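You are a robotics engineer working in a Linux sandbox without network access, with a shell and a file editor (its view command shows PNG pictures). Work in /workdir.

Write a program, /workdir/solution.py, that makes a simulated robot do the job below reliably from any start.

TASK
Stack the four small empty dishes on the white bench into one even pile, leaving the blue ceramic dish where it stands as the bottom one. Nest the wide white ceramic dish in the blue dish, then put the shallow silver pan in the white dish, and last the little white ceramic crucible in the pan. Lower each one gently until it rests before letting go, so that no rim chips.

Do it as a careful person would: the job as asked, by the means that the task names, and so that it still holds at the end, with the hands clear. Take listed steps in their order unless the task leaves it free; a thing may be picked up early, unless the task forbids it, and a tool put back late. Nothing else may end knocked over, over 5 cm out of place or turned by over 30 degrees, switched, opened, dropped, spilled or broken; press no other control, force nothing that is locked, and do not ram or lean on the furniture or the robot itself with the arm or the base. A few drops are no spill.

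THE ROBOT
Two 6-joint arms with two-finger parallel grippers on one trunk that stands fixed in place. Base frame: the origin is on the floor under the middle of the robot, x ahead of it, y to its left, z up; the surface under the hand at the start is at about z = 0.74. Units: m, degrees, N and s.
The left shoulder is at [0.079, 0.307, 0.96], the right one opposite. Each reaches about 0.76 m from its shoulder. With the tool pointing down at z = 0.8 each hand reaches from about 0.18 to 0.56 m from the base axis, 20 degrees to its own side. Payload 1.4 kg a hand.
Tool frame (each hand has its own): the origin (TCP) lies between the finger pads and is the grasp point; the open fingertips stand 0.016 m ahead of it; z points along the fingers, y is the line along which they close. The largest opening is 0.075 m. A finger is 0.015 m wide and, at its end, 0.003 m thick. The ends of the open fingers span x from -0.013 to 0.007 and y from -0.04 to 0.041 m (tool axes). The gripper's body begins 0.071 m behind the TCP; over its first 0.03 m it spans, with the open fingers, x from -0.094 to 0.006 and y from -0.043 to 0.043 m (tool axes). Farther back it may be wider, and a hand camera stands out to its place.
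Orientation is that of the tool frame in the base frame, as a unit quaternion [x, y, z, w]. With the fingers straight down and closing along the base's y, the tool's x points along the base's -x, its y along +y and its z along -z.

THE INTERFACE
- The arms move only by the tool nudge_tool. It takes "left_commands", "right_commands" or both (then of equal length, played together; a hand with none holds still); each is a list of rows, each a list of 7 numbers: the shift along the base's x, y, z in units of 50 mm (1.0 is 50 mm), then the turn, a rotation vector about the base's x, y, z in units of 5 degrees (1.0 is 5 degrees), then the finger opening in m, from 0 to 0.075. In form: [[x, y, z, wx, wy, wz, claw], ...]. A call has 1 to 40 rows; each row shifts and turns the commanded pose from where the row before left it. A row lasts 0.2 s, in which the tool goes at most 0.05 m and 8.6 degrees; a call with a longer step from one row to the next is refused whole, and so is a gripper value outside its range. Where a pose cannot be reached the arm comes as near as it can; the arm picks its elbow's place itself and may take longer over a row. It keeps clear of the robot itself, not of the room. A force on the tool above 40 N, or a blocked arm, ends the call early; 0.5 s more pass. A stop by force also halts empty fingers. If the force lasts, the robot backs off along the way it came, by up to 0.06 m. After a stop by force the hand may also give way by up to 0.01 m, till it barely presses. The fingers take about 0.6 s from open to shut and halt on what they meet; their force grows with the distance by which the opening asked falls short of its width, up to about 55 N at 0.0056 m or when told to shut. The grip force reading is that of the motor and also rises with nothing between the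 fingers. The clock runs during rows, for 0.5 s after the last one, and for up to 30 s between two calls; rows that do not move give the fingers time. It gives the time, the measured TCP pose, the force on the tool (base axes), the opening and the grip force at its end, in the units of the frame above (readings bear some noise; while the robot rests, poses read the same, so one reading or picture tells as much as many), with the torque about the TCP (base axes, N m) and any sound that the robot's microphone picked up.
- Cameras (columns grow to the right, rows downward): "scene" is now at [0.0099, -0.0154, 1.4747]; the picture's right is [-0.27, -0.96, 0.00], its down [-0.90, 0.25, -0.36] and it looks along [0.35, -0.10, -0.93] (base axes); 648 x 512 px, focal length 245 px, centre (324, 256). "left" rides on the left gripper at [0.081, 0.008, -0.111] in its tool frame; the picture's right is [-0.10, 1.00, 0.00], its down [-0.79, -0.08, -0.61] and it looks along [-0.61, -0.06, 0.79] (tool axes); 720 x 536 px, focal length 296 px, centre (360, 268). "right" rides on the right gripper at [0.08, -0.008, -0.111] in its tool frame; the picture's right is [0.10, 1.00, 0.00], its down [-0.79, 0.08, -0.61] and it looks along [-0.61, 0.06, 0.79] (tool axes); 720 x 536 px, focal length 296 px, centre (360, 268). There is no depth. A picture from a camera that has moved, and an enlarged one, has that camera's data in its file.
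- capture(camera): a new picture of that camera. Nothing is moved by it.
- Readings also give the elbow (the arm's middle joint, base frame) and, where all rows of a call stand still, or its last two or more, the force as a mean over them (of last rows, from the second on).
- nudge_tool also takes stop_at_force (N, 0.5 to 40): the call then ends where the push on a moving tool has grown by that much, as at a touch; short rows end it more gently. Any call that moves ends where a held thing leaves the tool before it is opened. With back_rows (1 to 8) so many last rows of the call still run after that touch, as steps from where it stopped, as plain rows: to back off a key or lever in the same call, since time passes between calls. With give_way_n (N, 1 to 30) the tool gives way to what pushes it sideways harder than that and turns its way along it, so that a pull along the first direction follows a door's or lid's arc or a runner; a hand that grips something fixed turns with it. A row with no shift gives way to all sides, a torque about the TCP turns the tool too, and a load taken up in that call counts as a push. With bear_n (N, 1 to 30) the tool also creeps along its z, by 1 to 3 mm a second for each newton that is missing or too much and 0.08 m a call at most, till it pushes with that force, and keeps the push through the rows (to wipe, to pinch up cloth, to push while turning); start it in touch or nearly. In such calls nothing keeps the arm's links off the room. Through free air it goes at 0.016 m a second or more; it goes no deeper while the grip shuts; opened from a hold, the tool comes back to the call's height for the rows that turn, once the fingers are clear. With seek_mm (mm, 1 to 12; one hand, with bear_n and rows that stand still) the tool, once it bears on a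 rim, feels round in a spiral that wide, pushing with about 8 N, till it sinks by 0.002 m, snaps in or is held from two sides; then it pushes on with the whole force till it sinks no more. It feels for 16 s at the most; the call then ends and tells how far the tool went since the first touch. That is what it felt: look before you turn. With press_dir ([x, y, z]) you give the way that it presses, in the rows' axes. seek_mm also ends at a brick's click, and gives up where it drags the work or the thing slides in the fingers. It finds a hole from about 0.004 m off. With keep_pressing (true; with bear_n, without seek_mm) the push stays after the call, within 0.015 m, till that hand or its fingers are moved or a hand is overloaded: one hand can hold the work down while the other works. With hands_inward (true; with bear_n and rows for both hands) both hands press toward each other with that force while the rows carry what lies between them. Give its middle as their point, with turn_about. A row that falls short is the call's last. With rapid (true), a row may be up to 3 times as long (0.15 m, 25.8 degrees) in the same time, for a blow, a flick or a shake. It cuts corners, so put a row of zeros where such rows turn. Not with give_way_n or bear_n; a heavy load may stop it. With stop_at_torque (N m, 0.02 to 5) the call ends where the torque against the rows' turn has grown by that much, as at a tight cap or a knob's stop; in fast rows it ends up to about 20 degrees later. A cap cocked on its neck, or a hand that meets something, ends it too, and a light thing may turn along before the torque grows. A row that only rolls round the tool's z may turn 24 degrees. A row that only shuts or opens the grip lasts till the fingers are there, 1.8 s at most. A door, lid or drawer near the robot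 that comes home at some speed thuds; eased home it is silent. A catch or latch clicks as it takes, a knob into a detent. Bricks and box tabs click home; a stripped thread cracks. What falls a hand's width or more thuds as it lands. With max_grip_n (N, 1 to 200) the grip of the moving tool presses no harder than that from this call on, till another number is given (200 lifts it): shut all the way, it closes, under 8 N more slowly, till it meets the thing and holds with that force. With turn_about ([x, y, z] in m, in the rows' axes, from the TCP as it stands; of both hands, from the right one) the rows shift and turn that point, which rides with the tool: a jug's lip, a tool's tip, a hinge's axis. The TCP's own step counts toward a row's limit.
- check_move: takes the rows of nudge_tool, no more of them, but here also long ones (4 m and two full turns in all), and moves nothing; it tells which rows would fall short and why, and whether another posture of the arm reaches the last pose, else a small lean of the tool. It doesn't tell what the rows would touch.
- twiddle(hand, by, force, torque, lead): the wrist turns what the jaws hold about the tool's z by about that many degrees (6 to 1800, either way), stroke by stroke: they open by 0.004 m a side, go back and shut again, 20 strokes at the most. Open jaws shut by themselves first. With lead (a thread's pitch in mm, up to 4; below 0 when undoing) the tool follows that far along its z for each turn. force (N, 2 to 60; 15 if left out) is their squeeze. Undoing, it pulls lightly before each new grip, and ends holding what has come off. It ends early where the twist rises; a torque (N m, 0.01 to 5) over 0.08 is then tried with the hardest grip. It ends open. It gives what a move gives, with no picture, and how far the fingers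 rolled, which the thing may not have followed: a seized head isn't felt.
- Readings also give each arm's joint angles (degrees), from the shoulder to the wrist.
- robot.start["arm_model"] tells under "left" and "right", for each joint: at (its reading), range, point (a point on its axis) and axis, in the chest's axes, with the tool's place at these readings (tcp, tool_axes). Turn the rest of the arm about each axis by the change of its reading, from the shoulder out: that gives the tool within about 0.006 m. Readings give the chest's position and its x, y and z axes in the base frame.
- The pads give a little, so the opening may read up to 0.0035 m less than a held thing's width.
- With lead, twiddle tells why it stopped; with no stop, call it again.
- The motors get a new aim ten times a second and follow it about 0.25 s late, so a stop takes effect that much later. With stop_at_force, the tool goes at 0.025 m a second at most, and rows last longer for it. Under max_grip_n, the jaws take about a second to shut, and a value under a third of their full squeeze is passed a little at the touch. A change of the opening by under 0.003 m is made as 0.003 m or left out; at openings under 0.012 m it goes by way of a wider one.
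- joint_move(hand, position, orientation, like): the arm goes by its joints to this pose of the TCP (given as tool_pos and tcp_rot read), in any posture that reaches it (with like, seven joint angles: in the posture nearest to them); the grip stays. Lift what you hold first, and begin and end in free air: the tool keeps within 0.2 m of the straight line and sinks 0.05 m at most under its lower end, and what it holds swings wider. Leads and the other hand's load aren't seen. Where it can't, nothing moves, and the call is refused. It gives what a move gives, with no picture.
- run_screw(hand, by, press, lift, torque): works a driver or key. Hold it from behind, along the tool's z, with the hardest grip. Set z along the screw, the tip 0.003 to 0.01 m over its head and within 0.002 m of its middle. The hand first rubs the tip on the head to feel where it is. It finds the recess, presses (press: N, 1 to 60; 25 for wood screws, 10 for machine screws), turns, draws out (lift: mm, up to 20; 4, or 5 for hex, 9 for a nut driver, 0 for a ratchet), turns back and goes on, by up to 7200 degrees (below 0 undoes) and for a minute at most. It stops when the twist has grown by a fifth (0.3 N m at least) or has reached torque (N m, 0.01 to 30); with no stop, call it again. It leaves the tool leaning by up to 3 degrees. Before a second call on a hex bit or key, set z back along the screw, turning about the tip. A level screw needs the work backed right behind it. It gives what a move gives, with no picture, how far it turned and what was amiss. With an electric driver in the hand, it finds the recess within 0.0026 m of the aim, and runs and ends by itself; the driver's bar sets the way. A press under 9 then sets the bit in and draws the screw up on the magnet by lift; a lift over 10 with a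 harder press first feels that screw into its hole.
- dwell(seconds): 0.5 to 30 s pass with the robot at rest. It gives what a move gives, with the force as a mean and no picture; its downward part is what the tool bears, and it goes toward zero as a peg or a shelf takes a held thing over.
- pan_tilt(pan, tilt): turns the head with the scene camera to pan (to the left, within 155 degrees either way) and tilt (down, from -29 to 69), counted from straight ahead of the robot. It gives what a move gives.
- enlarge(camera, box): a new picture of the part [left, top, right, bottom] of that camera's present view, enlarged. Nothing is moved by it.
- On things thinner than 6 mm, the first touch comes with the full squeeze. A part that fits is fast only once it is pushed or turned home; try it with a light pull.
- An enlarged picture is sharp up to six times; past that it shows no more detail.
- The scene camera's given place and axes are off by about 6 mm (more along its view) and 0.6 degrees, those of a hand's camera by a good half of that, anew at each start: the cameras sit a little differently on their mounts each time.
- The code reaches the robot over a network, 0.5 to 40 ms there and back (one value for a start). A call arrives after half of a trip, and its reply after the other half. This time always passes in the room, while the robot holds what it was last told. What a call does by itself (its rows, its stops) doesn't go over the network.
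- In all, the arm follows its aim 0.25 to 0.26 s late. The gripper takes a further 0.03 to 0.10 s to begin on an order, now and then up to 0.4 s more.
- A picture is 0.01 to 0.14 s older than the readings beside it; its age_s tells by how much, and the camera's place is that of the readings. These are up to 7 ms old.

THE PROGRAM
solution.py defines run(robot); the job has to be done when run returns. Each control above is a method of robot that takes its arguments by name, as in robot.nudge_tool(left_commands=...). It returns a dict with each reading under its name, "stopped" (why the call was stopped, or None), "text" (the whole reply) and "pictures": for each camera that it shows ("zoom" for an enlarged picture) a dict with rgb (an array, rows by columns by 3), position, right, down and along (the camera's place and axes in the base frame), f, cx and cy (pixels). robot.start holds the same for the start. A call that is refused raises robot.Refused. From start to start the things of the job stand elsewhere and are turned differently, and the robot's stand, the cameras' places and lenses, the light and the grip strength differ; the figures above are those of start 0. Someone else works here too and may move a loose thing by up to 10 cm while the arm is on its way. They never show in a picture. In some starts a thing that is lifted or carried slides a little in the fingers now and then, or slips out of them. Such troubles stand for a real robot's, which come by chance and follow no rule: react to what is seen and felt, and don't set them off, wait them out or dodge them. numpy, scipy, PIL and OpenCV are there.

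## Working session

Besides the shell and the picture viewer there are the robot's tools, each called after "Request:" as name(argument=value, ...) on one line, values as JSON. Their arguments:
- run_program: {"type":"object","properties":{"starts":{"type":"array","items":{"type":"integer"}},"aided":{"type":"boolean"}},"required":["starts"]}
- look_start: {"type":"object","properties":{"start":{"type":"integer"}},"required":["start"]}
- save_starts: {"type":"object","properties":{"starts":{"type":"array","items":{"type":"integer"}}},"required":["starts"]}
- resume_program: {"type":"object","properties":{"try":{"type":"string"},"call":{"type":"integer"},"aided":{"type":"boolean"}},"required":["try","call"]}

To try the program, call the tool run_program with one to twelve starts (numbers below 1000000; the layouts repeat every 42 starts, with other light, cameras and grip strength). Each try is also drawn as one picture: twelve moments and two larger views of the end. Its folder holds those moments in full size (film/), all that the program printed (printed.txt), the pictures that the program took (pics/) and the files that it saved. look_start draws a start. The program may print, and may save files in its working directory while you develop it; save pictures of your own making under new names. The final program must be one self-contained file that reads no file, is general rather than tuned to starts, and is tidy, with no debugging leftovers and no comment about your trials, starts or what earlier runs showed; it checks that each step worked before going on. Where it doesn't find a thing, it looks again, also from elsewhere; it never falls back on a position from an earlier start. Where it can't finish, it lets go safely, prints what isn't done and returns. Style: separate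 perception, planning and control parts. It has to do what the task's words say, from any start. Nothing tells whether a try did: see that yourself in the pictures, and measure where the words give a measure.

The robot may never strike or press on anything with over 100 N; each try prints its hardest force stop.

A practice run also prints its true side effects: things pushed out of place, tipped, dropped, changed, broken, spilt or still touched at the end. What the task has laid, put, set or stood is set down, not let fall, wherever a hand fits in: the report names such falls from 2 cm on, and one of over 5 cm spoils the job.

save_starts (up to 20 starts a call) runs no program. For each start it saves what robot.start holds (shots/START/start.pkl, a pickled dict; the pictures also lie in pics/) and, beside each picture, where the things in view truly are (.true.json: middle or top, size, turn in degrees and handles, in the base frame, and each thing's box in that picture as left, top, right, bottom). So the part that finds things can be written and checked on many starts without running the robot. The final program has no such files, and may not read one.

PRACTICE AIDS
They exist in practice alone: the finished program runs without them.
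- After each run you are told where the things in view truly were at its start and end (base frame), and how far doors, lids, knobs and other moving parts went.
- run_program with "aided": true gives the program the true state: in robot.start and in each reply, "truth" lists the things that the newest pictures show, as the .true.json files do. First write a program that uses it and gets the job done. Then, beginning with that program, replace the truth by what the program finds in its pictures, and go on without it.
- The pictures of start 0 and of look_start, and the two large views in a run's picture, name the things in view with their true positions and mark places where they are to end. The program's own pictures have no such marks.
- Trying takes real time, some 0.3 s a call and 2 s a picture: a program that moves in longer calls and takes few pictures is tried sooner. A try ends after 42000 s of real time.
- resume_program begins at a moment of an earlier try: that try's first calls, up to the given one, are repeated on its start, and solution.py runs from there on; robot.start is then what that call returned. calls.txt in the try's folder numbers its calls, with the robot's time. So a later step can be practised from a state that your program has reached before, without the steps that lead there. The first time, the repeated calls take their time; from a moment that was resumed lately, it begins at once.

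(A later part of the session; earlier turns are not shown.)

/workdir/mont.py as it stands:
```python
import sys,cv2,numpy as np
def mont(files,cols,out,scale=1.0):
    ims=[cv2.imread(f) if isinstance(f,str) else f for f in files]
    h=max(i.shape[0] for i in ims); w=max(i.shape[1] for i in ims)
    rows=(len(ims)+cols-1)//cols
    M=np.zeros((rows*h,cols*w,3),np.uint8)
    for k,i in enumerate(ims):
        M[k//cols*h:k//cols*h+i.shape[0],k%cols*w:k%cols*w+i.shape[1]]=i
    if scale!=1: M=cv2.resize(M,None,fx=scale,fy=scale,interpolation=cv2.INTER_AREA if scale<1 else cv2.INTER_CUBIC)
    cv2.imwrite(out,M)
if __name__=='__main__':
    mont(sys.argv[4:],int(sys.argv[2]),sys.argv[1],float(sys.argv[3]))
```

```bash
cd /workdir; ls -la; ls src runs; cat src/a_head.py
```

```text
total 36316
drwxr-xr-x  9 agent agent     4096 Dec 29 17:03 .
drwxr-xr-x 22 root  root      4096 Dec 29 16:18 ..
drwxr-xr-x  2 agent agent     4096 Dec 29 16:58 __pycache__
-rw-r--r--  1 agent agent     3766 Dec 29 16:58 ctl.py
-rw-r--r--  1 agent agent     2566 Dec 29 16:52 dev.py
-rw-r--r--  1 agent agent 37063716 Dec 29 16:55 fits.pkl
-rw-r--r--  1 agent agent      251 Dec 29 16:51 io_.py
-rw-r--r--  1 agent agent     1938 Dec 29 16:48 kin.py
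-rw-r--r--  1 agent agent      613 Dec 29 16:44 mont.py
-rw-r--r--  1 agent agent    12911 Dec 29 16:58 per.py
drwxr-xr-x  2 agent agent     4096 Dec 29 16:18 pics
-rw-r--r--  1 agent agent     1435 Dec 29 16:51 prof.py
-rw-r--r--  1 agent agent     1411 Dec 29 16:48 reach.py
drwxr-xr-x 10 agent agent     4096 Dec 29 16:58 runs
drwxr-xr-x 46 agent agent     4096 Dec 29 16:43 shots
-rw-r--r--  1 agent agent      279 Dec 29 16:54 show.py
-rw-r--r--  1 agent agent     3912 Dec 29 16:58 solution.py
drwxr-xr-x  2 agent agent     4096 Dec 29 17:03 src
-rw-r--r--  1 agent agent      387 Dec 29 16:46 st.py
drwxr-xr-x  3 agent agent     4096 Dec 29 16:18 start0
-rw-r--r--  1 agent agent     1189 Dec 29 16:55 t1.py
-rw-r--r--  1 agent agent     1469 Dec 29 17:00 t2.py
-rw-r--r--  1 agent agent      574 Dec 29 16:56 t3.py
-rw-r--r--  1 agent agent     2726 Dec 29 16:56 t4.py
-rw-r--r--  1 agent agent     1024 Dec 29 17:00 t5.py
-rw-r--r--  1 agent agent     2170 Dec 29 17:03 t6.py
-rw-r--r--  1 agent agent     1062 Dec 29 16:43 tab.py
drwxr-xr-x  2 agent agent     4096 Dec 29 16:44 v
runs:
004_start24
005_start0
006_start21
007_start1
007_start2
007_start21
007_start5
008_start21

src:
a_head.py
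b_perc.py
"""Stack the four dishes: white dish in the blue one, then the pan, then the crucible.

Perception fits models of the dishes to the edges in a picture. The head camera
finds them; the hand cameras measure them against the fingertips, because the
read pose of a hand is off by more than a rim grip allows. Planning picks the
hand and the side to grip from. Control moves the soft arms and checks each step.
Lengths are in metres and angles in radians.
"""
from dataclasses import dataclass, replace

import cv2
import numpy as np
from scipy import ndimage
from scipy.spatial.transform import Rotation

BENCH = 0.74
UP = np.array([0.0, 0.0, 1.0])


class Trouble(Exception):
    """A step did not work; the job looks again and goes on from what it sees."""


# ------------------------------------------------------------------ geometry

def unit(vector):
    return np.asarray(vector, float) / np.linalg.norm(vector)


def heading(azimuth):
    return np.array([np.cos(azimuth), np.sin(azimuth), 0.0])


def turn_by(vector):
    """The rotation matrix of a rotation vector."""
    angle = np.linalg.norm(vector)
    if angle < 1e-12:
        return np.eye(3)
    x, y, z = vector / angle
    cross = np.array([[0, -z, y], [z, 0, -x], [-y, x, 0]])
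    return np.eye(3) + np.sin(angle) * cross + (1 - np.cos(angle)) * cross @ cross


def turn_vector(matrix):
    return Rotation.from_matrix(matrix).as_rotvec()


def angle_between(a, b):
    return np.arctan2(np.linalg.norm(np.cross(a, b)), a @ b)


def turn_onto(a, b):
    """The shortest rotation that takes direction a to direction b."""
    axis = np.cross(a, b)
    return turn_by(axis / max(np.linalg.norm(axis), 1e-12) * angle_between(a, b))


def across(axis):
    """Two unit vectors at right angles to the axis and to each other."""
    first = unit(np.cross([0.0, 1.0, 0.0] if abs(axis[1]) < 0.9 else [1.0, 0.0, 0.0], axis))
    return first, np.cross(axis, first)


def spokes(axis, count):
    first, second = across(axis)
    angles = np.arange(count) * 2 * np.pi / count
    return np.cos(angles)[:, None] * first + np.sin(angles)[:, None] * second


def apart(a, b):
    """The level distance between two points."""
    return np.linalg.norm((a - b)[..., :2], axis=-1)


# ------------------------------------------------------ the dishes and the hand

GREY = (1 / 3, 1 / 3, 1 / 3)
DARK = (-1 / 3, -1 / 3, -1 / 3)
WARM = (0.6, 0.4, 0.0)


@dataclass(frozen=True)
class Edge:
    """A circle on a dish that shows as an edge. At the rim, its inner side is brighter in the tint."""
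    part: str
    radius: float
    depth: float
    weight: float
    tint: tuple = GREY


@dataclass(frozen=True)
class Shape:
    name: str
    radius: float
    height: float
    wall: float
    foot: float
    edges: tuple
    seat: float = 0.0        # height of its rim over the rim of the dish that it nests in
    flare: float = 0.0       # lean of the wall where it is pinched; 0 if it is gripped whole
    grip_depth: float = 0.0  # how far below the rim the fingertips go
    open_to: float = 0.0     # finger opening on the way in
    load: float = 0.0        # weight in newtons


BLUE = Shape('blue dish', 0.0598, 0.040, 0.0021, 0.0500, (
    Edge('rim', 0.0598, 0, 1.0, (-0.3, 0.3, 0.7)), Edge('rim', 0.0577, 0, 0.6, (-0.7, -0.3, 0.0)),
    Edge('floor', 0.0488, 0.037, 0.4), Edge('foot', 0.0503, 0.0385, 0.4)))
WHITE = Shape('white dish', 0.0598, 0.030, 0.0023, 0.0520, (
    Edge('rim', 0.0598, 0, 1.0, WARM), Edge('rim', 0.0575, 0, 0.5, DARK),
    Edge('floor', 0.0488, 0.027, 0.4), Edge('foot', 0.0526, 0.0275, 0.3)),
    seat=0.014, flare=np.radians(15), grip_depth=0.010, open_to=0.022, load=2.0)
PAN = Shape('pan', 0.0447, 0.0135, 0.0011, 0.0387, (
    Edge('rim', 0.0447, 0, 1.0), Edge('rim', 0.0436, 0, 1.0, DARK),
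    Edge('floor', 0.0385, 0.012, 0.7), Edge('foot', 0.0387, 0.0125, 0.2)),
    seat=-0.013, flare=np.radians(22), grip_depth=0.0075, open_to=0.016, load=0.1)
CRUCIBLE = Shape('crucible', 0.0209, 0.040, 0.0027, 0.0127, (
    Edge('rim', 0.0209, 0, 1.0, WARM), Edge('rim', 0.0182, 0, 1.0, DARK), Edge('foot', 0.0127, 0.040, 0.4)),
    seat=0.028, grip_depth=0.021, open_to=0.064, load=0.3)
PILE = (BLUE, WHITE, PAN, CRUCIBLE)

TIP = np.array([0.0068, 0.0, 0.015])  # the corner of a fingertip that the hand camera sees, tool axes
TIP_GAP = 0.003                       # by so much these corners stand wider than the opening
FINGER = ((0.017, 0.0, 0.008, 0.003), (-0.012, -0.022, 0.008, 0.009),
          (-0.067, -0.06, 0.010, 0.023))  # cross-sections: z, from x, to x, thickness


def gripper_parts(opening):
    """The corners of the convex parts of the fingers and the palm, in tool axes."""
    parts = [[(x, side * (opening / 2 + y), z) for z, x0, x1, thick in FINGER[k:k + 2]
              for x in (x0, x1) for y in (0, thick)] for k in (0, 1) for side in (-1, 1)]
    parts.append([(x, y, z) for x in (-0.094, 0.008) for y in (-0.05, 0.05) for z in (-0.067, -0.09)])
    return np.array(parts)


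@dataclass(frozen=True, eq=False)
class Dish:
    """A dish somewhere: the middle of its rim, its upward axis and how well a picture bears it out."""
    shape: Shape
    centre: np.ndarray
    axis: np.ndarray
    score: float = 0.0

    def moved(self, shift):
        return replace(self, centre=self.centre + shift)

    def seen_from(self, place, turn):
        return replace(self, centre=(self.centre - place) @ turn, axis=self.axis @ turn)

    def carried_by(self, place, turn):
        return replace(self, centre=place + turn @ self.centre, axis=turn @ self.axis)

    def seat_for(self, shape):
        return Dish(shape, self.centre + shape.seat * self.axis, self.axis)

    def tilt(self):
        return angle_between(self.axis, UP)

    def bounds(self, margin):
        ring = spokes(self.axis, 12)
        return np.r_[self.centre + ring * (self.shape.radius + margin),
                     self.centre - self.axis * self.shape.height + ring * (self.shape.foot + margin)]

    def distance(self, points):
        """How far the points are from the cylinder that holds the dish."""
        out = apart(points, self.centre) - self.shape.radius
        over = points[..., 2] - self.centre[2]
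        return np.where((out > 0) & (over > 0), np.hypot(out, over), np.maximum(out, over))

    def hides(self, eye, points, margin=0.001):
        """Which of the points the dish hides from the eye."""
        shape, rays = self.shape, points - eye
        depths = np.linspace(0, shape.height, 8)[:, None]
        sink = -(rays @ self.axis)
        reach = (depths - (self.centre - eye) @ self.axis) / np.where(np.abs(sink) < 1e-9, 1e-9, sink)
        off = np.linalg.norm(eye + reach[..., None] * rays - (self.centre - depths * self.axis)[:, None], axis=-1)
        before = (reach > 0) & (reach < 0.995)
        within = before & (off < shape.radius + (shape.foot - shape.radius) * depths / shape.height + margin)
        through_mouth = (off[0] < shape.radius - shape.wall - margin) & (within == before).all(0) & ~before[-1]
        return within.any(0) & ~(before[0] & through_mouth)


def standing(shape, point):
    return Dish(shape, np.array([point[0], point[1], BENCH + shape.height]), UP)
```

```bash
cd /workdir; cat src/b_perc.py
```

```text
# ---------------------------------------------------------------- perception

class View:
    """A picture with its camera."""

    def __init__(self, picture):
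        self.rgb = picture['rgb'].astype(np.float32)
        self.eye = np.array(picture['position'], float)
        left, _, right = np.linalg.svd(np.array([picture[key] for key in ('right', 'down', 'along')], float))
        self.axes = left @ right
        self.focal = picture['f']
        self.middle = np.array([picture['cx'], picture['cy']]) - 0.5
        self.blocked = np.zeros(self.rgb.shape[:2], bool)
        self._slopes = {}

    def to_pixels(self, local):
        return self.middle + self.focal * local[..., :2] / np.maximum(local[..., 2:], 1e-3)

    def project(self, points):
        return self.to_pixels((points - self.eye) @ self.axes.T)

    def rays(self, pixels):
        flat = (pixels - self.middle) / self.focal
        return np.concatenate([flat, np.ones_like(flat[..., :1])], -1) @ self.axes

    def at_height(self, point, height):
        """The point at this height that lies on the same line of sight."""
        return self.eye + (point - self.eye) * (height - self.eye[2]) / (point[2] - self.eye[2])

    def scale(self, point):
        """Pixels per metre at the point."""
        return self.focal / max((point - self.eye) @ self.axes[2], 0.02)

    def box_around(self, points, pad):
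        size = np.array(self.blocked.shape[::-1])
        pixels = self.project(np.asarray(points))
        low = np.clip(pixels.min(0) - pad, 0, size - 40)
        high = np.clip(pixels.max(0) + pad, low + 40, size)
        return [int(value) for value in (*low, *high)]

    def block_gripper(self, place, turn, opening):
        mask = np.ones(self.blocked.shape, np.uint8)
        for part in gripper_parts(opening):
            corners = np.rint(self.project(place + part @ turn.T)).astype(np.int32)
            cv2.fillConvexPoly(mask, cv2.convexHull(corners), 0)
        self.blocked = cv2.distanceTransform(mask, cv2.DIST_L2, 3) <= 0.001 * self.scale(place) + 2

    def shows(self, pixels):
        height, width = self.blocked.shape
        u, v = np.rint(pixels[..., 0]).astype(int), np.rint(pixels[..., 1]).astype(int)
        inside = (u >= 3) & (u < width - 3) & (v >= 3) & (v < height - 3)
        return inside & ~self.blocked[np.clip(v, 0, height - 1), np.clip(u, 0, width - 1)]

    @staticmethod
    def sample(image, pixels):
        flat = pixels.reshape(-1, pixels.shape[-2], 2).astype(np.float32)
        values = cv2.remap(image, flat, None, cv2.INTER_LINEAR, borderMode=cv2.BORDER_REPLICATE)
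        return values.reshape(*pixels.shape[:-1], -1)

    def colours(self, points):
        return self.sample(self.rgb, self.project(points))

    def contrast(self, edge, pixels, outward, blur=1.0):
        """The height of the step across the edge at these pixels, in grey levels."""
        key = (edge.tint, round(blur, 1))
        if key not in self._slopes:
            smooth = cv2.GaussianBlur(self.rgb @ np.float32(edge.tint), (0, 0), key[1])
            self._slopes[key] = np.dstack([cv2.Sobel(smooth, -1, 1, 0), cv2.Sobel(smooth, -1, 0, 1)]) * key[1] * 0.31
        step = -(self.sample(self._slopes[key], pixels) * outward).sum(-1) * self.shows(pixels)
        return step if edge.part == 'rim' else np.abs(step)


def squash(step, knee=6.0):
    return step / (np.abs(step) + knee)


def outline(view, dish, edge, others, count=120):
    """Points round an edge, their pixels, the outward normals in the picture, and which are in plain sight."""
    shape, radial = dish.shape, spokes(dish.axis, count)
    points = dish.centre - edge.depth * dish.axis + edge.radius * radial
    pixels = view.project(points)
    along = view.project(points + 1e-4 * np.cross(dish.axis, radial)) - pixels
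    normals = along[:, ::-1] * [1, -1] / np.maximum(np.linalg.norm(along, axis=1, keepdims=True), 1e-12)
    normals *= np.sign(((view.project(points + 1e-4 * radial) - pixels) * normals).sum(1))[:, None]
    seen = np.ones(count, bool)
    if edge.part == 'floor':
        seen = ~dish.hides(view.eye, points - 0.002 * radial + 0.001 * dish.axis)
    elif edge.part == 'foot':
        facing = radial - dish.axis * (shape.radius - shape.foot) / shape.height
        sight = view.eye - points
        seen = (facing * sight).sum(1) > 0.1 * np.linalg.norm(sight, axis=1)
    for other in others:
        seen &= ~other.hides(view.eye, points)
    return points, pixels, normals, seen


def agreement(view, dish, others=()):
    """From 0 to 1: how much of the dish's visible outline lies on edges of the picture."""
    total, weight = 0.0, 15.0
    for edge in dish.shape.edges:
        _, pixels, normals, seen = outline(view, dish, edge, others)
        seen &= view.shows(pixels)
        near = pixels + np.array([-1.0, 0.0, 1.0])[:, None, None] * normals
        step = ndimage.uniform_filter1d(view.contrast(edge, near, normals), 3, axis=1, mode='wrap').max(0)
        total += edge.weight * squash(np.maximum(step, 0))[seen].sum()
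        weight += edge.weight * seen.sum()
    return total / weight


def nearest_edges(view, edge, pixels, normals, spread):
    """For each outline pixel: how far along its normal the best edge lies, and how good that edge is."""
    shifts = np.linspace(-2.5, 2.5, 25) * spread
    step = view.contrast(edge, pixels + shifts[:, None, None] * normals, normals, 1.0 if spread < 3 else 1.5)
    step = np.maximum(ndimage.uniform_filter1d(step, 3, axis=1, mode='wrap'), 0)
    low, mid, high = step[:-2], step[1:-1], step[2:]
    merit = ((mid > low) & (mid >= high)) * squash(mid, 10.0) * np.exp(-0.25 * (shifts[1:-1, None] / spread) ** 2)
    best = merit.argmax(0), np.arange(len(pixels))
    fine = 0.5 * (high - low)[best] / np.maximum((2 * mid - low - high)[best], 1e-6)
    return shifts[best[0] + 1] + np.clip(fine, -0.5, 0.5) * (shifts[1] - shifts[0]), merit[best]


def refine(view, dish, others=(), lean=0.1):
    """Draw the dish onto the nearest edges; its axis is expected to be right within about lean."""
    expected = dish.axis
    prior = np.array([0.02, 0.02, 0.02, lean, lean]) ** -2
    for reach in (0.003, 0.003, 0.002, 0.002, 0.0012, 0.0012, 0.0007, 0.0007, 0.0004, 0.0004):
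        spread = max(reach * view.scale(dish.centre), 1.0)
        tips = np.array(across(dish.axis))
        rows, misses, weights = [], [], []
        for edge in dish.shape.edges:
            points, pixels, normals, seen = outline(view, dish, edge, others)
            miss, merit = nearest_edges(view, edge, pixels, normals, spread)
            moves = [*np.eye(3), *(np.cross(tip, points - dish.centre) for tip in tips)]
            rows.append(np.stack([((view.project(points + 1e-5 * move) - pixels) * normals).sum(1) * 1e5
                                  for move in moves], 1))
            misses.append(miss)
            weights.append(edge.weight * merit * (seen & view.shows(pixels)))
        rows, miss, weight = np.vstack(rows), np.concatenate(misses), np.concatenate(weights)
        pull = prior * np.r_[0, 0, 0, tips @ np.cross(dish.axis, expected)]
        change = np.zeros(5)
        for _ in range(4):
            trust = 0.3 * weight / (spread ** 2 + ((miss - rows @ change) / 0.6) ** 2)
            change = np.linalg.solve(rows.T @ (trust[:, None] * rows) + np.diag(prior), rows.T @ (trust * miss) + pull)
        dish = replace(dish, centre=dish.centre + change[:3], axis=turn_by(change[3:] @ tips) @ dish.axis)
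    return replace(dish, score=agreement(view, dish, others))


def candidates(view, guess, span, others=(), keep=6):
    """The places within span of the guess where the dish's outline best meets the picture's edges."""
    first, second = across(guess.axis)
    grid = np.arange(-span, span + 1e-6, 0.0015)
    sight = unit(guess.centre - view.eye)
    sight /= max(abs(sight @ guess.axis), 0.5)
    depths = np.arange(-3, 4) * min(span / 3, 0.005)
    centres = guess.centre + depths[:, None, None, None] * sight + grid[:, None, None] * first + grid[:, None] * second
    local = ((centres - view.eye) @ view.axes.T).astype(np.float32)
    blur = float(np.clip(0.0009 * view.scale(guess.centre), 1.0, 3.0))
    total = np.zeros(centres.shape[:3], np.float32)
    for edge in guess.shape.edges:
        points, _, normals, seen = outline(view, guess, edge, others, 36)
        for point, normal in zip(points[seen], normals[seen]):
            pixels = view.to_pixels(local + view.axes @ (point - guess.centre))
            total += edge.weight * squash(view.contrast(edge, pixels, normal, blur))
    peaks = np.argwhere(total == ndimage.maximum_filter(total, (3, 5, 5)))
    peaks = peaks[np.argsort(-total[tuple(peaks.T)])[:keep]]
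    return [replace(guess, centre=centres[tuple(peak)]) for peak in peaks]


def locate(view, guess, span, others=(), lean=0.1):
    """The best fit of a dish within span of the guess; the others may hide parts of it."""
    starts = [guess, *candidates(view, guess, span, others)]
    return max((refine(view, start, others, lean) for start in starts), key=lambda dish: dish.score)


def find_fingertips(view, place, turn, opening):
    """The lines of sight to both fingertips in tool axes, or None unless both stand out clearly."""
    grey, zoom, tips = cv2.GaussianBlur(view.rgb.mean(2), (0, 0), 0.8), 3, []
    for side in (-1, 1):
        tip = place + turn @ (TIP + [0, side * (opening + TIP_GAP) / 2, 0])
        mm = view.scale(tip) * 1e-3 * zoom
        size = int(30 * mm / zoom)
        centre = view.project(tip) + [0, 3 * mm / zoom]
        patch = cv2.resize(cv2.getRectSubPix(grey, (size, size), tuple(centre)), None, fx=zoom, fy=zoom)
        dark, light = np.percentile(patch[-size:], 8), np.median(patch[:size])
        labels, _ = ndimage.label(patch < dark + 0.3 * (light - dark))
        rows, columns = np.nonzero(labels == np.bincount(labels[-size:].ravel(), minlength=2)[1:].argmax() + 1)
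        if light < 1.5 * dark or not len(rows) or rows.min() == 0:
            return None
        top = rows.min()
        narrow, wide = (np.sum(rows == top + int(below * mm)) / mm for below in (2, 6))
        if not (2.0 < narrow < 5.5 and 4.0 < wide < 10.5):
            return None
        spot = np.array([columns[rows < top + 1.5 * mm].mean(), top])
        tips.append(centre + (spot - (size * zoom - 1) / 2) / zoom)
    return view.rays(np.array(tips)) @ turn


def eye_from_fingertips(sightings):
    """Where the hand camera sits in tool axes, from (opening, lines of sight) pairs; None if they disagree."""
    rows, values = [[0, 0, 0, 0.1]], [0.1 * TIP_GAP]
    for opening, rays in sightings:
        for side, ray in zip((-1, 1), rays):
            for normal in across(unit(ray)):
                rows.append([*normal, -side * normal[1] / 2])
                values.append(normal @ (TIP + [0, side * opening / 2, 0]))
    solution = np.linalg.lstsq(rows, values, rcond=None)[0]
    return solution[:3] if np.abs(np.array(rows) @ solution - values).max() < 0.0005 else None
```

```bash
cd /workdir; cat kin.py ctl.py; cat t6.py
```

```text
import numpy as np
from scipy.spatial.transform import Rotation as Rot
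UP=np.array([0,0,1.0])
def unit(v): v=np.asarray(v,float); return v/np.linalg.norm(v)
def rotm(w):
    w=np.asarray(w,float); t=np.linalg.norm(w)
    if t<1e-12: return np.eye(3)
    x,y,z=w/t; K=np.array([[0,-z,y],[z,0,-x],[-y,x,0]])
    return np.eye(3)+np.sin(t)*K+(1-np.cos(t))*K@K
def rotv(R): return Rot.from_matrix(R).as_rotvec()
class Kin:
    def __init__(s,m,chest):
        k=[i for i,a in enumerate(m['axis']) if np.linalg.norm(a)>.5]
        s.k=k
        s.at=np.radians(m['at'])[k]; s.rng=np.radians(m['range'])[k]
        s.pt=np.array(m['point'])[k]+chest; s.ax=np.array([unit(m['axis'][i]) for i in k])
        s.p0=np.array(m['tcp'])+chest; s.R0=Rot.from_matrix(np.array(m['tool_axes']).T).as_matrix()
    def fk(s,q):
        R=np.eye(3); t=np.zeros(3); P=[];A=[]
        for i in range(6):
            P.append(R@s.pt[i]+t); A.append(R@s.ax[i])
            Ri=rotm(s.ax[i]*(q[i]-s.at[i]))
            t=t+R@(s.pt[i]-Ri@s.pt[i]); R=R@Ri
        return R@s.p0+t,R@s.R0,np.array(P),np.array(A)
    def ik(s,p,R,q=None):
        q=s.at.copy() if q is None else q.copy()
        for it in range(60):
            p1,R1,P,A=s.fk(q)
            e=np.r_[p-p1,0.2*rotv(R@R1.T)]
            if np.linalg.norm(e)<2e-4: return q,True
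            J=np.r_[np.cross(A,p1-P).T,0.2*A.T]
            d=J.T@np.linalg.solve(J@J.T+1e-4*np.eye(6),e)
            q=np.clip(q+d*min(1,0.4/np.abs(d).max()),s.rng[:,0],s.rng[:,1])
        return q,False
    def margin(s,q): return np.degrees(np.minimum(q-s.rng[:,0],s.rng[:,1]-q))
def rimR(az,flare,side):
    u=np.array([np.cos(az),np.sin(az),0]); z=np.sin(flare)*u-np.cos(flare)*UP
    y=side*(np.cos(flare)*u+np.sin(flare)*UP)
    return np.c_[np.cross(y,z),y,z],u
def bodyR(az,tilt):
    u=np.array([np.cos(az),np.sin(az),0]); z=np.sin(tilt)*u-np.cos(tilt)*UP
    y=np.cross(UP,u)
    return np.c_[np.cross(y,z),y,z],u
import numpy as np, pickle
from kin import *; from per import *
np.set_printoptions(precision=1,suppress=True,linewidth=200)
class Link:
    def __init__(s,robot):
        s.robot=robot; s.now=robot.start; s.truth={}; s.log=[]; s.n=0
        for t in robot.start.get('truth',[]): s.truth[t['name']]=t
    def call(s,name,**k):
        r=getattr(s.robot,name)(**k); s.n+=1
        if 'left_tool_pos' in r: s.now=r
        for t in r.get('truth',[]): s.truth[t['name']]=t
        if r['stopped']: print('STOPPED',r['stopped'])
        return r
class Arm:
    def __init__(s,link,side):
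        s.link=link; s.side=side; st=link.now
        s.kin=Kin(st['arm_model'][side],np.array(st['chest position']))
        s.aim=s.joints(); s.opening=min(st[side+'_width'],.075)
        s.lead=np.radians([[-.35,-.6,-.6,-.5,-.5,-.5],[.35,.6,.6,.5,.5,.5]])
        s.level=np.eye(3); s.mount=np.zeros(3)
        p=st['pictures'][side]; P,R=s.read(); v=View(p); s.cam=((v.eye-P)@R,v.axes@R,p['f'],p['cx'],p['cy'])
    def get(s,k): return s.link.now[s.side+'_'+k]
    def joints(s):
        q=np.radians(s.get('joint angles'))[s.kin.k]
        p,R,P,A=s.kin.fk(q); J=np.cross(A,p-P).T
        return q+J.T@np.linalg.solve(J@J.T+0.01*np.eye(3),np.array(s.get('tool_pos'))-p)
    def read(s): return np.array(s.get('tool_pos')),Rot.from_quat(s.get('tcp_rot')).as_matrix()
    def pose(s):
        p,R=s.read(); return p,s.level@R
    def play(s,path,**k):
        rows=[]; p0,R0=s.kin.fk(s.aim)[:2]
        for q in path:
            p,R=s.kin.fk(q)[:2]
            rows.append([*map(float,(p-p0)/.05),*map(float,np.degrees(rotv(R@R0.T))/5),float(s.opening)]); p0,R0=p,R
        for i in range(0,len(rows),40): r=s.link.call('nudge_tool',**{s.side+'_commands':rows[i:i+40]},**k)
        s.aim=path[-1]; return r
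    def travel(s,p,R,step=.03):
        p0,R0=s.kin.fk(s.aim)[:2]; w=rotv(s.level.T@R@R0.T); p=np.array(p)
        n=int(max(1,np.ceil(np.linalg.norm(p-p0)/step),np.ceil(np.linalg.norm(w)/.12))); q=s.aim; path=[]
        for t in np.arange(1,n+1)/n:
            q,ok=s.kin.ik(p0+t*(p-p0),rotm(w*t)@R0,q); assert ok,'unreachable'; path.append(q)
        s.play(path)
    def creep(s,p,R,step=.01,learn=True):
        q0=s.joints(); q1,ok=s.kin.ik(p,s.level.T@R,q0); assert ok
        d=q1-q0; go=np.abs(d)>np.radians([.07,.07,.1,.15,.2,.3]); way=(d>0).astype(int); j=np.arange(6)
        first=np.where(go,q0+s.lead[way,j],s.aim); last=np.where(go,first+d,s.aim)
        n=int(max(1,np.ceil(np.linalg.norm(p-s.read()[0])/step),np.ceil(np.abs(d).max()/.06)))
        s.play([first+(last-first)*t for t in np.arange(n+1)/n])
        if learn:
            seen=np.clip(s.aim-s.joints(),-.035,.035)
            s.lead[way[go],j[go]]=seen[go]
    def settle(s,p,R,tol=.0012,step=.01,tries=3):
        for i in range(tries):
            s.creep(p,R,step); e=s.read()[0]-p
            print('   settle',e*1000,np.degrees(rotv(s.pose()[1]@R.T)))
            if np.linalg.norm(e)<tol: break
    def grip(s,w,rows=3,**k):
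        s.opening=w; s.play([s.aim]*rows,**k)
    def view(s,pts,pad=12,tag=''):
        P,R=s.pose(); eye,axes,f,cx,cy=s.cam
        loc=((np.array(pts)-P)@R-eye-s.mount)@axes.T; uv=np.array([cx,cy])+f*loc[:,:2]/loc[:,2:]
        lo=np.clip(uv.min(0)-pad,0,[2*cx-40,2*cy-40]); hi=np.clip(uv.max(0)+pad,lo+40,[2*cx,2*cy])
        pic=s.link.call('enlarge',camera=s.side,box=[int(x) for x in(*lo,*hi)])['pictures']['zoom']
        v=View(pic); v.eye=P+s.level@(v.eye-P)+R@s.mount; v.axes=v.axes@s.level.T
        mask_gripper(v,P,R,s.get('width')); return v
def box(d,m):
    a,b=across(d.axis); t=np.arange(12)*np.pi/6; r=np.cos(t)[:,None]*a+np.sin(t)[:,None]*b
    return np.r_[d.centre+r*(d.shape.radius+m),d.centre-d.axis*d.shape.height+r*(d.shape.foot+m)]
exec(open('src/a_head.py').read()+open('src/b_perc.py').read())
import pickle,time
from mont import mont
np.set_printoptions(precision=2,suppress=True,linewidth=200)
def ring_peaks(view, shape, keep=4):
    step=0.0015
    xs,ys=np.arange(0.26,0.78,step),np.arange(-0.8,0.72,step)
    plane=np.stack([*np.meshgrid(xs,ys,indexing='ij'),np.full((len(xs),len(ys)),BENCH+shape.height)],-1)
    px=view.project(plane); ok=view.shows(px); cols=np.nonzero(ok.any(0))[0]; sl=slice(cols[0],cols[-1]+1)
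    plane,px,ok=plane[:,sl],px[:,sl],ok[:,sl]
    rgb=view.sample(view.rgb,px); total=np.zeros(ok.shape,np.float32)
    for edge in shape.edges[:2]:
        g=cv2.GaussianBlur(rgb@np.float32(edge.tint),(0,0),0.7); gx,gy=np.gradient(g)
        for r in spokes(UP,40):
            s=(squash(-2.5*(gx*r[0]+gy*r[1]))*ok).astype(np.float32)
            total+=edge.weight*cv2.warpAffine(s,np.float32([[1,0,-r[1]*edge.radius/step],[0,1,-r[0]*edge.radius/step]]),s.shape[::-1])
    pk=np.argwhere(total==ndimage.maximum_filter(total,9)); pk=pk[np.argsort(-total[tuple(pk.T)])[:keep]]
    return [(Dish(shape,plane[tuple(p)],UP),total[tuple(p)]/40) for p in pk]
SH={'etching dish':WHITE,'rinsing dish':BLUE,'weighing pan':PAN,'crucible':CRUCIBLE}
for r in ['007_start1','007_start2','007_start5']:
    L=[e for e in pickle.load(open(f'runs/{r}/log.pkl','rb')) if e['tag']=='survey']
    for n,S in SH.items():
        t=np.array(L[0]['truth'][n]['centre']); res=[]; t0=time.time()
        for e in L:
            v=View(e['pics']['zoom'])
            for d,s in ring_peaks(v,S):
                d=refine(v,d,lean=.02); c=v.at_height(d.centre,BENCH+S.height)
                ins=np.median(v.colours(np.concatenate([d.centre+spokes(UP,24)*S.radius*k for k in(.3,.6,.85)])[None])[0],0); out=np.median(v.colours((d.centre+spokes(UP,24)*(S.radius+.025))[None])[0],0)
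                res.append((d.score,s,apart(c,t),d.centre[2]-c[2],d.tilt(),ins,out))
        res.sort(key=lambda x:-x[0]); print(r,n,f'{time.time()-t0:.1f}s')
        for x in res[:3]: print(f'    score {x[0]:.2f} ring {x[1]:.2f} err {x[2]*1e3:.0f} dz {x[3]*1e3:.0f} tilt {np.degrees(x[4]):.1f}',x[5].round(),x[6].round())
```

```bash
cd /workdir; cat runs/008_start21/solution.py; cat dev.py io_.py mont.py
```

```text
import sys; sys.path.insert(0,'/workdir')
from ctl import *
import cv2
def run(robot):
    L=Link(robot); A={h:Arm(L,h) for h in('left','right')}
    R0,_=bodyR(0,0)
    park={'left':[0.2,0.45,1.0],'right':[0.2,-0.45,1.0]}
    for h in park: A[h].travel(park[h],R0)
    L.call('pan_tilt',pan=0,tilt=55); sc=View(L.call('capture',camera='scene')['pictures']['scene'])
    def T(n,S): t=L.truth[n]; return Dish(S,np.r_[t['centre'][:2],t['foot_top_z'][0]+S.height])
    def tr(n='etching dish'): L.call('capture',camera=a.side); print('TRUTH',[(L.truth[k]['centre'],L.truth[k]['tilt'],L.truth[k]['foot_top_z']) for k in(n,'rinsing dish')])
    a=A['right']
    def save(v,ds,tag): cv2.imwrite(f'f{L.n:03d}_{tag}.png',draw(v,ds))
    def look(d,span,others=(),tag='',lean=.1):
        v=a.view(np.r_[box(d,span),[a.pose()[0]]]); d=locate(v,d,span,others,lean,min(.012,span)); save(v,[d,*others],tag)
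        P=a.pose()[0]; w=np.cross(d.axis,UP); dl=rotm(w); a.level=dl@a.level; d=replace(d,centre=P+dl@(d.centre-P),axis=UP)
        print(L.n,'look',tag,f'{d.score:.2f}',d.centre*1000,np.degrees(w),'level',np.degrees(rotv(a.level))); return d
    def held(d,tag,others=()):
        P,R=a.pose(); g=replace(d,centre=P+R@d.centre,axis=R@d.axis)
        v=a.view(np.r_[box(g,.015),[P]]); g=locate(v,g,.008,others,.15,.008); save(v,[g],tag)
        d=replace(g,centre=(g.centre-P)@R,axis=g.axis@R)
        print(L.n,'held',tag,f'{d.score:.2f}','tool',d.centre*1000,'axis',np.degrees(np.arcsin(d.axis[:2])),'world',g.centre*1000,np.degrees(g.axis[:2]),'w',a.get('width'),a.get('grip_force'),'F',a.get('ft_force')); return d
    a.travel([0.33,-0.42,0.92],R0)
    for w in(0.075,0.05,0.02,0.012,0.02,0.05,0.075):
        a.grip(w); P,R=a.pose(); v=a.view([P+R@(TIP+[0,s*.04,0]) for s in(-1,1)],25); wr=a.get('width'); t=find_fingertips(v,P,R,wr)
        if t is not None:
            m,res=tip_middle(v,t,P,R,wr+TIP_GAP); print('cal',w,wr,m*1000,round(res*1e3,2),'sep',round(np.linalg.norm(t[1]-t[0])/v.f*1000,2))
        else: print('cal fail',w)
    save(v,[],'mask'); a.mount=TIP-m
    W=T('etching dish',WHITE); az=np.arctan2(W.centre[1]+.3,W.centre[0]-.06)-np.radians(10)
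    DEPTH=.009
    def grasp(W):
        R,u=rimR(az,np.radians(18),1); rim=W.centre-u*(W.shape.radius-W.shape.wall/2)
        return rim-R@np.array([0.001,0,TIP[2]-DEPTH]),R
    p,R=grasp(W); a.opening=.022; a.travel([.3,-.25,.93],R); a.travel(p+[0,0,.08],R)
    W=look(W,.03,tag='w1'); p,R=grasp(W); a.settle(p-R[:,2]*.025,R,.003)
    W=look(W,.01,tag='w2'); p,R=grasp(W); a.settle(p,R)
    W=look(W,.006,tag='w3'); p,R=grasp(W); print('miss in tool',(a.pose()[0]-p)@R*1000); tr()
    P,R=a.pose(); H=replace(W,centre=(W.centre-P)@R,axis=UP@R); print('H',H.centre*1000,np.degrees(np.arcsin(H.axis[:2])))
    a.grip(0,5); H=held(H,'closed'); tr()
    a.creep(P+[0,0,.02],R); H=held(H,'lift'); tr()
    a.creep(P+[0,0,.07],R); H=held(H,'lift2'); tr()
    B=T('rinsing dish',BLUE); az=np.arctan2(B.centre[1]+.3,B.centre[0]-.06)-np.radians(10)
    def over(c):
        R,u=rimR(az,np.radians(18),1); R=rotm(np.cross(R@H.axis,UP))@R
        return c-R@H.centre,R,u
    def inw(): P,R=a.pose(); return [replace(H,centre=P+R@H.centre,axis=R@H.axis)]
    p,R,u=over(B.centre+[0,0,.07]); a.travel(p-u*.07,R,.02); H=held(H,'carry')
    B=look(B,.03,inw(),'b1'); p,R,u=over(B.centre+[0,0,.04]); a.settle(p+[0,0,.015],R,.003); a.settle(p,R)
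    H=held(H,'above'); B=look(B,.008,inw(),'b2',.01); tr()
    for hgt in(.03,.022,.018,.015,.012,.009,.006,.003):
        p,R,u=over(B.centre+[0,0,hgt]); a.creep(p,R,.003,learn=hgt>.025); print('hgt',hgt,(a.pose()[0]-p)*1000); held(H,f'h{hgt}'); tr()
    a.grip(.008,4); held(H,'open'); tr()
    P,R=a.pose(); a.creep(P-R[:,2]*.03,R); tr()
    a.travel([.3,-.25,.93],R); a.travel(park['right'],R0); tr()
    u,v=sc.project(B.centre); L.call('enlarge',camera='scene',box=[int(u-40),int(v-32),int(u+40),int(v+32)])
import numpy as np, pickle
from kin import *
np.set_printoptions(precision=4,suppress=True,linewidth=200)
def proj(p,X):
    d=np.array(X)-p['position']; z=d@p['along']
    return np.stack([p['cx']+p['f']*(d@p['right'])/z, p['cy']+p['f']*(d@p['down'])/z],-1)
class Dev:
    def __init__(s,robot):
        s.r=robot; s.last=robot.start; s.log=[]; s.n=0
        s.truth={}
        s.upd(robot.start)
        s.cmd={h:s.pose(h) for h in('left','right')}
        s.open={h:s.last[h+'_width'] for h in s.cmd}
    def upd(s,r):
        if 'left_tool_pos' in r: s.last=r
        for t in r.get('truth',[]): s.truth[t['name']]=t
    def call(s,name,tag='',**k):
        r=getattr(s.r,name)(**k); s.n+=1; s.upd(r); pics={c:dict(p) for c,p in r.get("pictures",{}).items()}
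        s.log.append(dict(pics=pics,n=s.n,name=name,tag=tag,read={a:b for a,b in s.last.items() if a not in('pictures','text','truth','arm_model')},truth={n:t for n,t in s.truth.items() if 'size' in t},cmd=dict(s.cmd)))
        if r['stopped']: print('STOPPED',r['stopped'])
        return r
    def save(s): pickle.dump(s.log,open('log.pkl','wb'))
    def pose(s,h): return np.array(s.last[h+'_tool_pos']),Rot.from_quat(s.last[h+'_tcp_rot']).as_matrix()
    def rows(s,h,p,R,w,v=0.03,va=7):
        p0,R0=s.cmd[h]; d=p-p0; a=np.degrees(rotv(R@R0.T))
        n=int(max(1,np.ceil(np.linalg.norm(d)/v),np.ceil(np.linalg.norm(a)/va)))
        s.cmd[h]=(np.array(p),R)
        return [[*map(float,d/n/0.05),*map(float,a/n/5),float(min(w,0.075))] for _ in range(n)]
    def go(s,h,p=None,R=None,w=None,v=0.03,hold=0,**k):
        p=s.cmd[h][0] if p is None else np.array(p); R=s.cmd[h][1] if R is None else R
        if w is not None: s.open[h]=w
        rows=s.rows(h,p,R,s.open[h],v)+[[0]*6+[float(min(s.open[h],.075))]]*hold
        for i in range(0,len(rows),40): r=s.call('nudge_tool',**{h+'_commands':rows[i:i+40]},**k)
        return r
    def by(s,h,d,**k): return s.go(h,s.cmd[h][0]+np.array(d),**k)
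    def rep(s,h,tag=''):
        p,R=s.pose(h); c,Rc=s.cmd[h]
        print(f"{s.n:3d} {tag} t={s.last['t']} p={p} err={np.round((p-c)*1000,1)} rerr={np.round(np.degrees(rotv(R@Rc.T)),1)} F={s.last[h+'_ft_force']} w={s.last[h+'_width']} g={s.last[h+'_grip_force']}")
    def zoom(s,cam,pic,X,half,tag=''):
        u,v=proj(pic,X); H,W=pic['rgb'].shape[:2]; hw=half*W/H
        return s.call('enlarge',tag,camera=cam,box=[int(max(0,u-hw)),int(max(0,v-half)),int(min(W,u+hw)),int(min(H,v+half))])['pictures']['zoom']
    def cap(s,cam,tag=''): return s.call('capture',tag,camera=cam)['pictures'][cam]
import cv2,json,numpy as np
def load(f):
    f=f.replace('.png','').replace('.json','')
    p={k:(np.array(v) if isinstance(v,list) else v) for k,v in json.load(open(f+'.json')).items()}
    p['rgb']=cv2.imread(f+'.png')[:,:,::-1].copy()
    return p
import sys,cv2,numpy as np
def mont(files,cols,out,scale=1.0):
    ims=[cv2.imread(f) if isinstance(f,str) else f for f in files]
    h=max(i.shape[0] for i in ims); w=max(i.shape[1] for i in ims)
    rows=(len(ims)+cols-1)//cols
    M=np.zeros((rows*h,cols*w,3),np.uint8)
    for k,i in enumerate(ims):
        M[k//cols*h:k//cols*h+i.shape[0],k%cols*w:k%cols*w+i.shape[1]]=i
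    if scale!=1: M=cv2.resize(M,None,fx=scale,fy=scale,interpolation=cv2.INTER_AREA if scale<1 else cv2.INTER_CUBIC)
    cv2.imwrite(out,M)
if __name__=='__main__':
    mont(sys.argv[4:],int(sys.argv[2]),sys.argv[1],float(sys.argv[3]))
```

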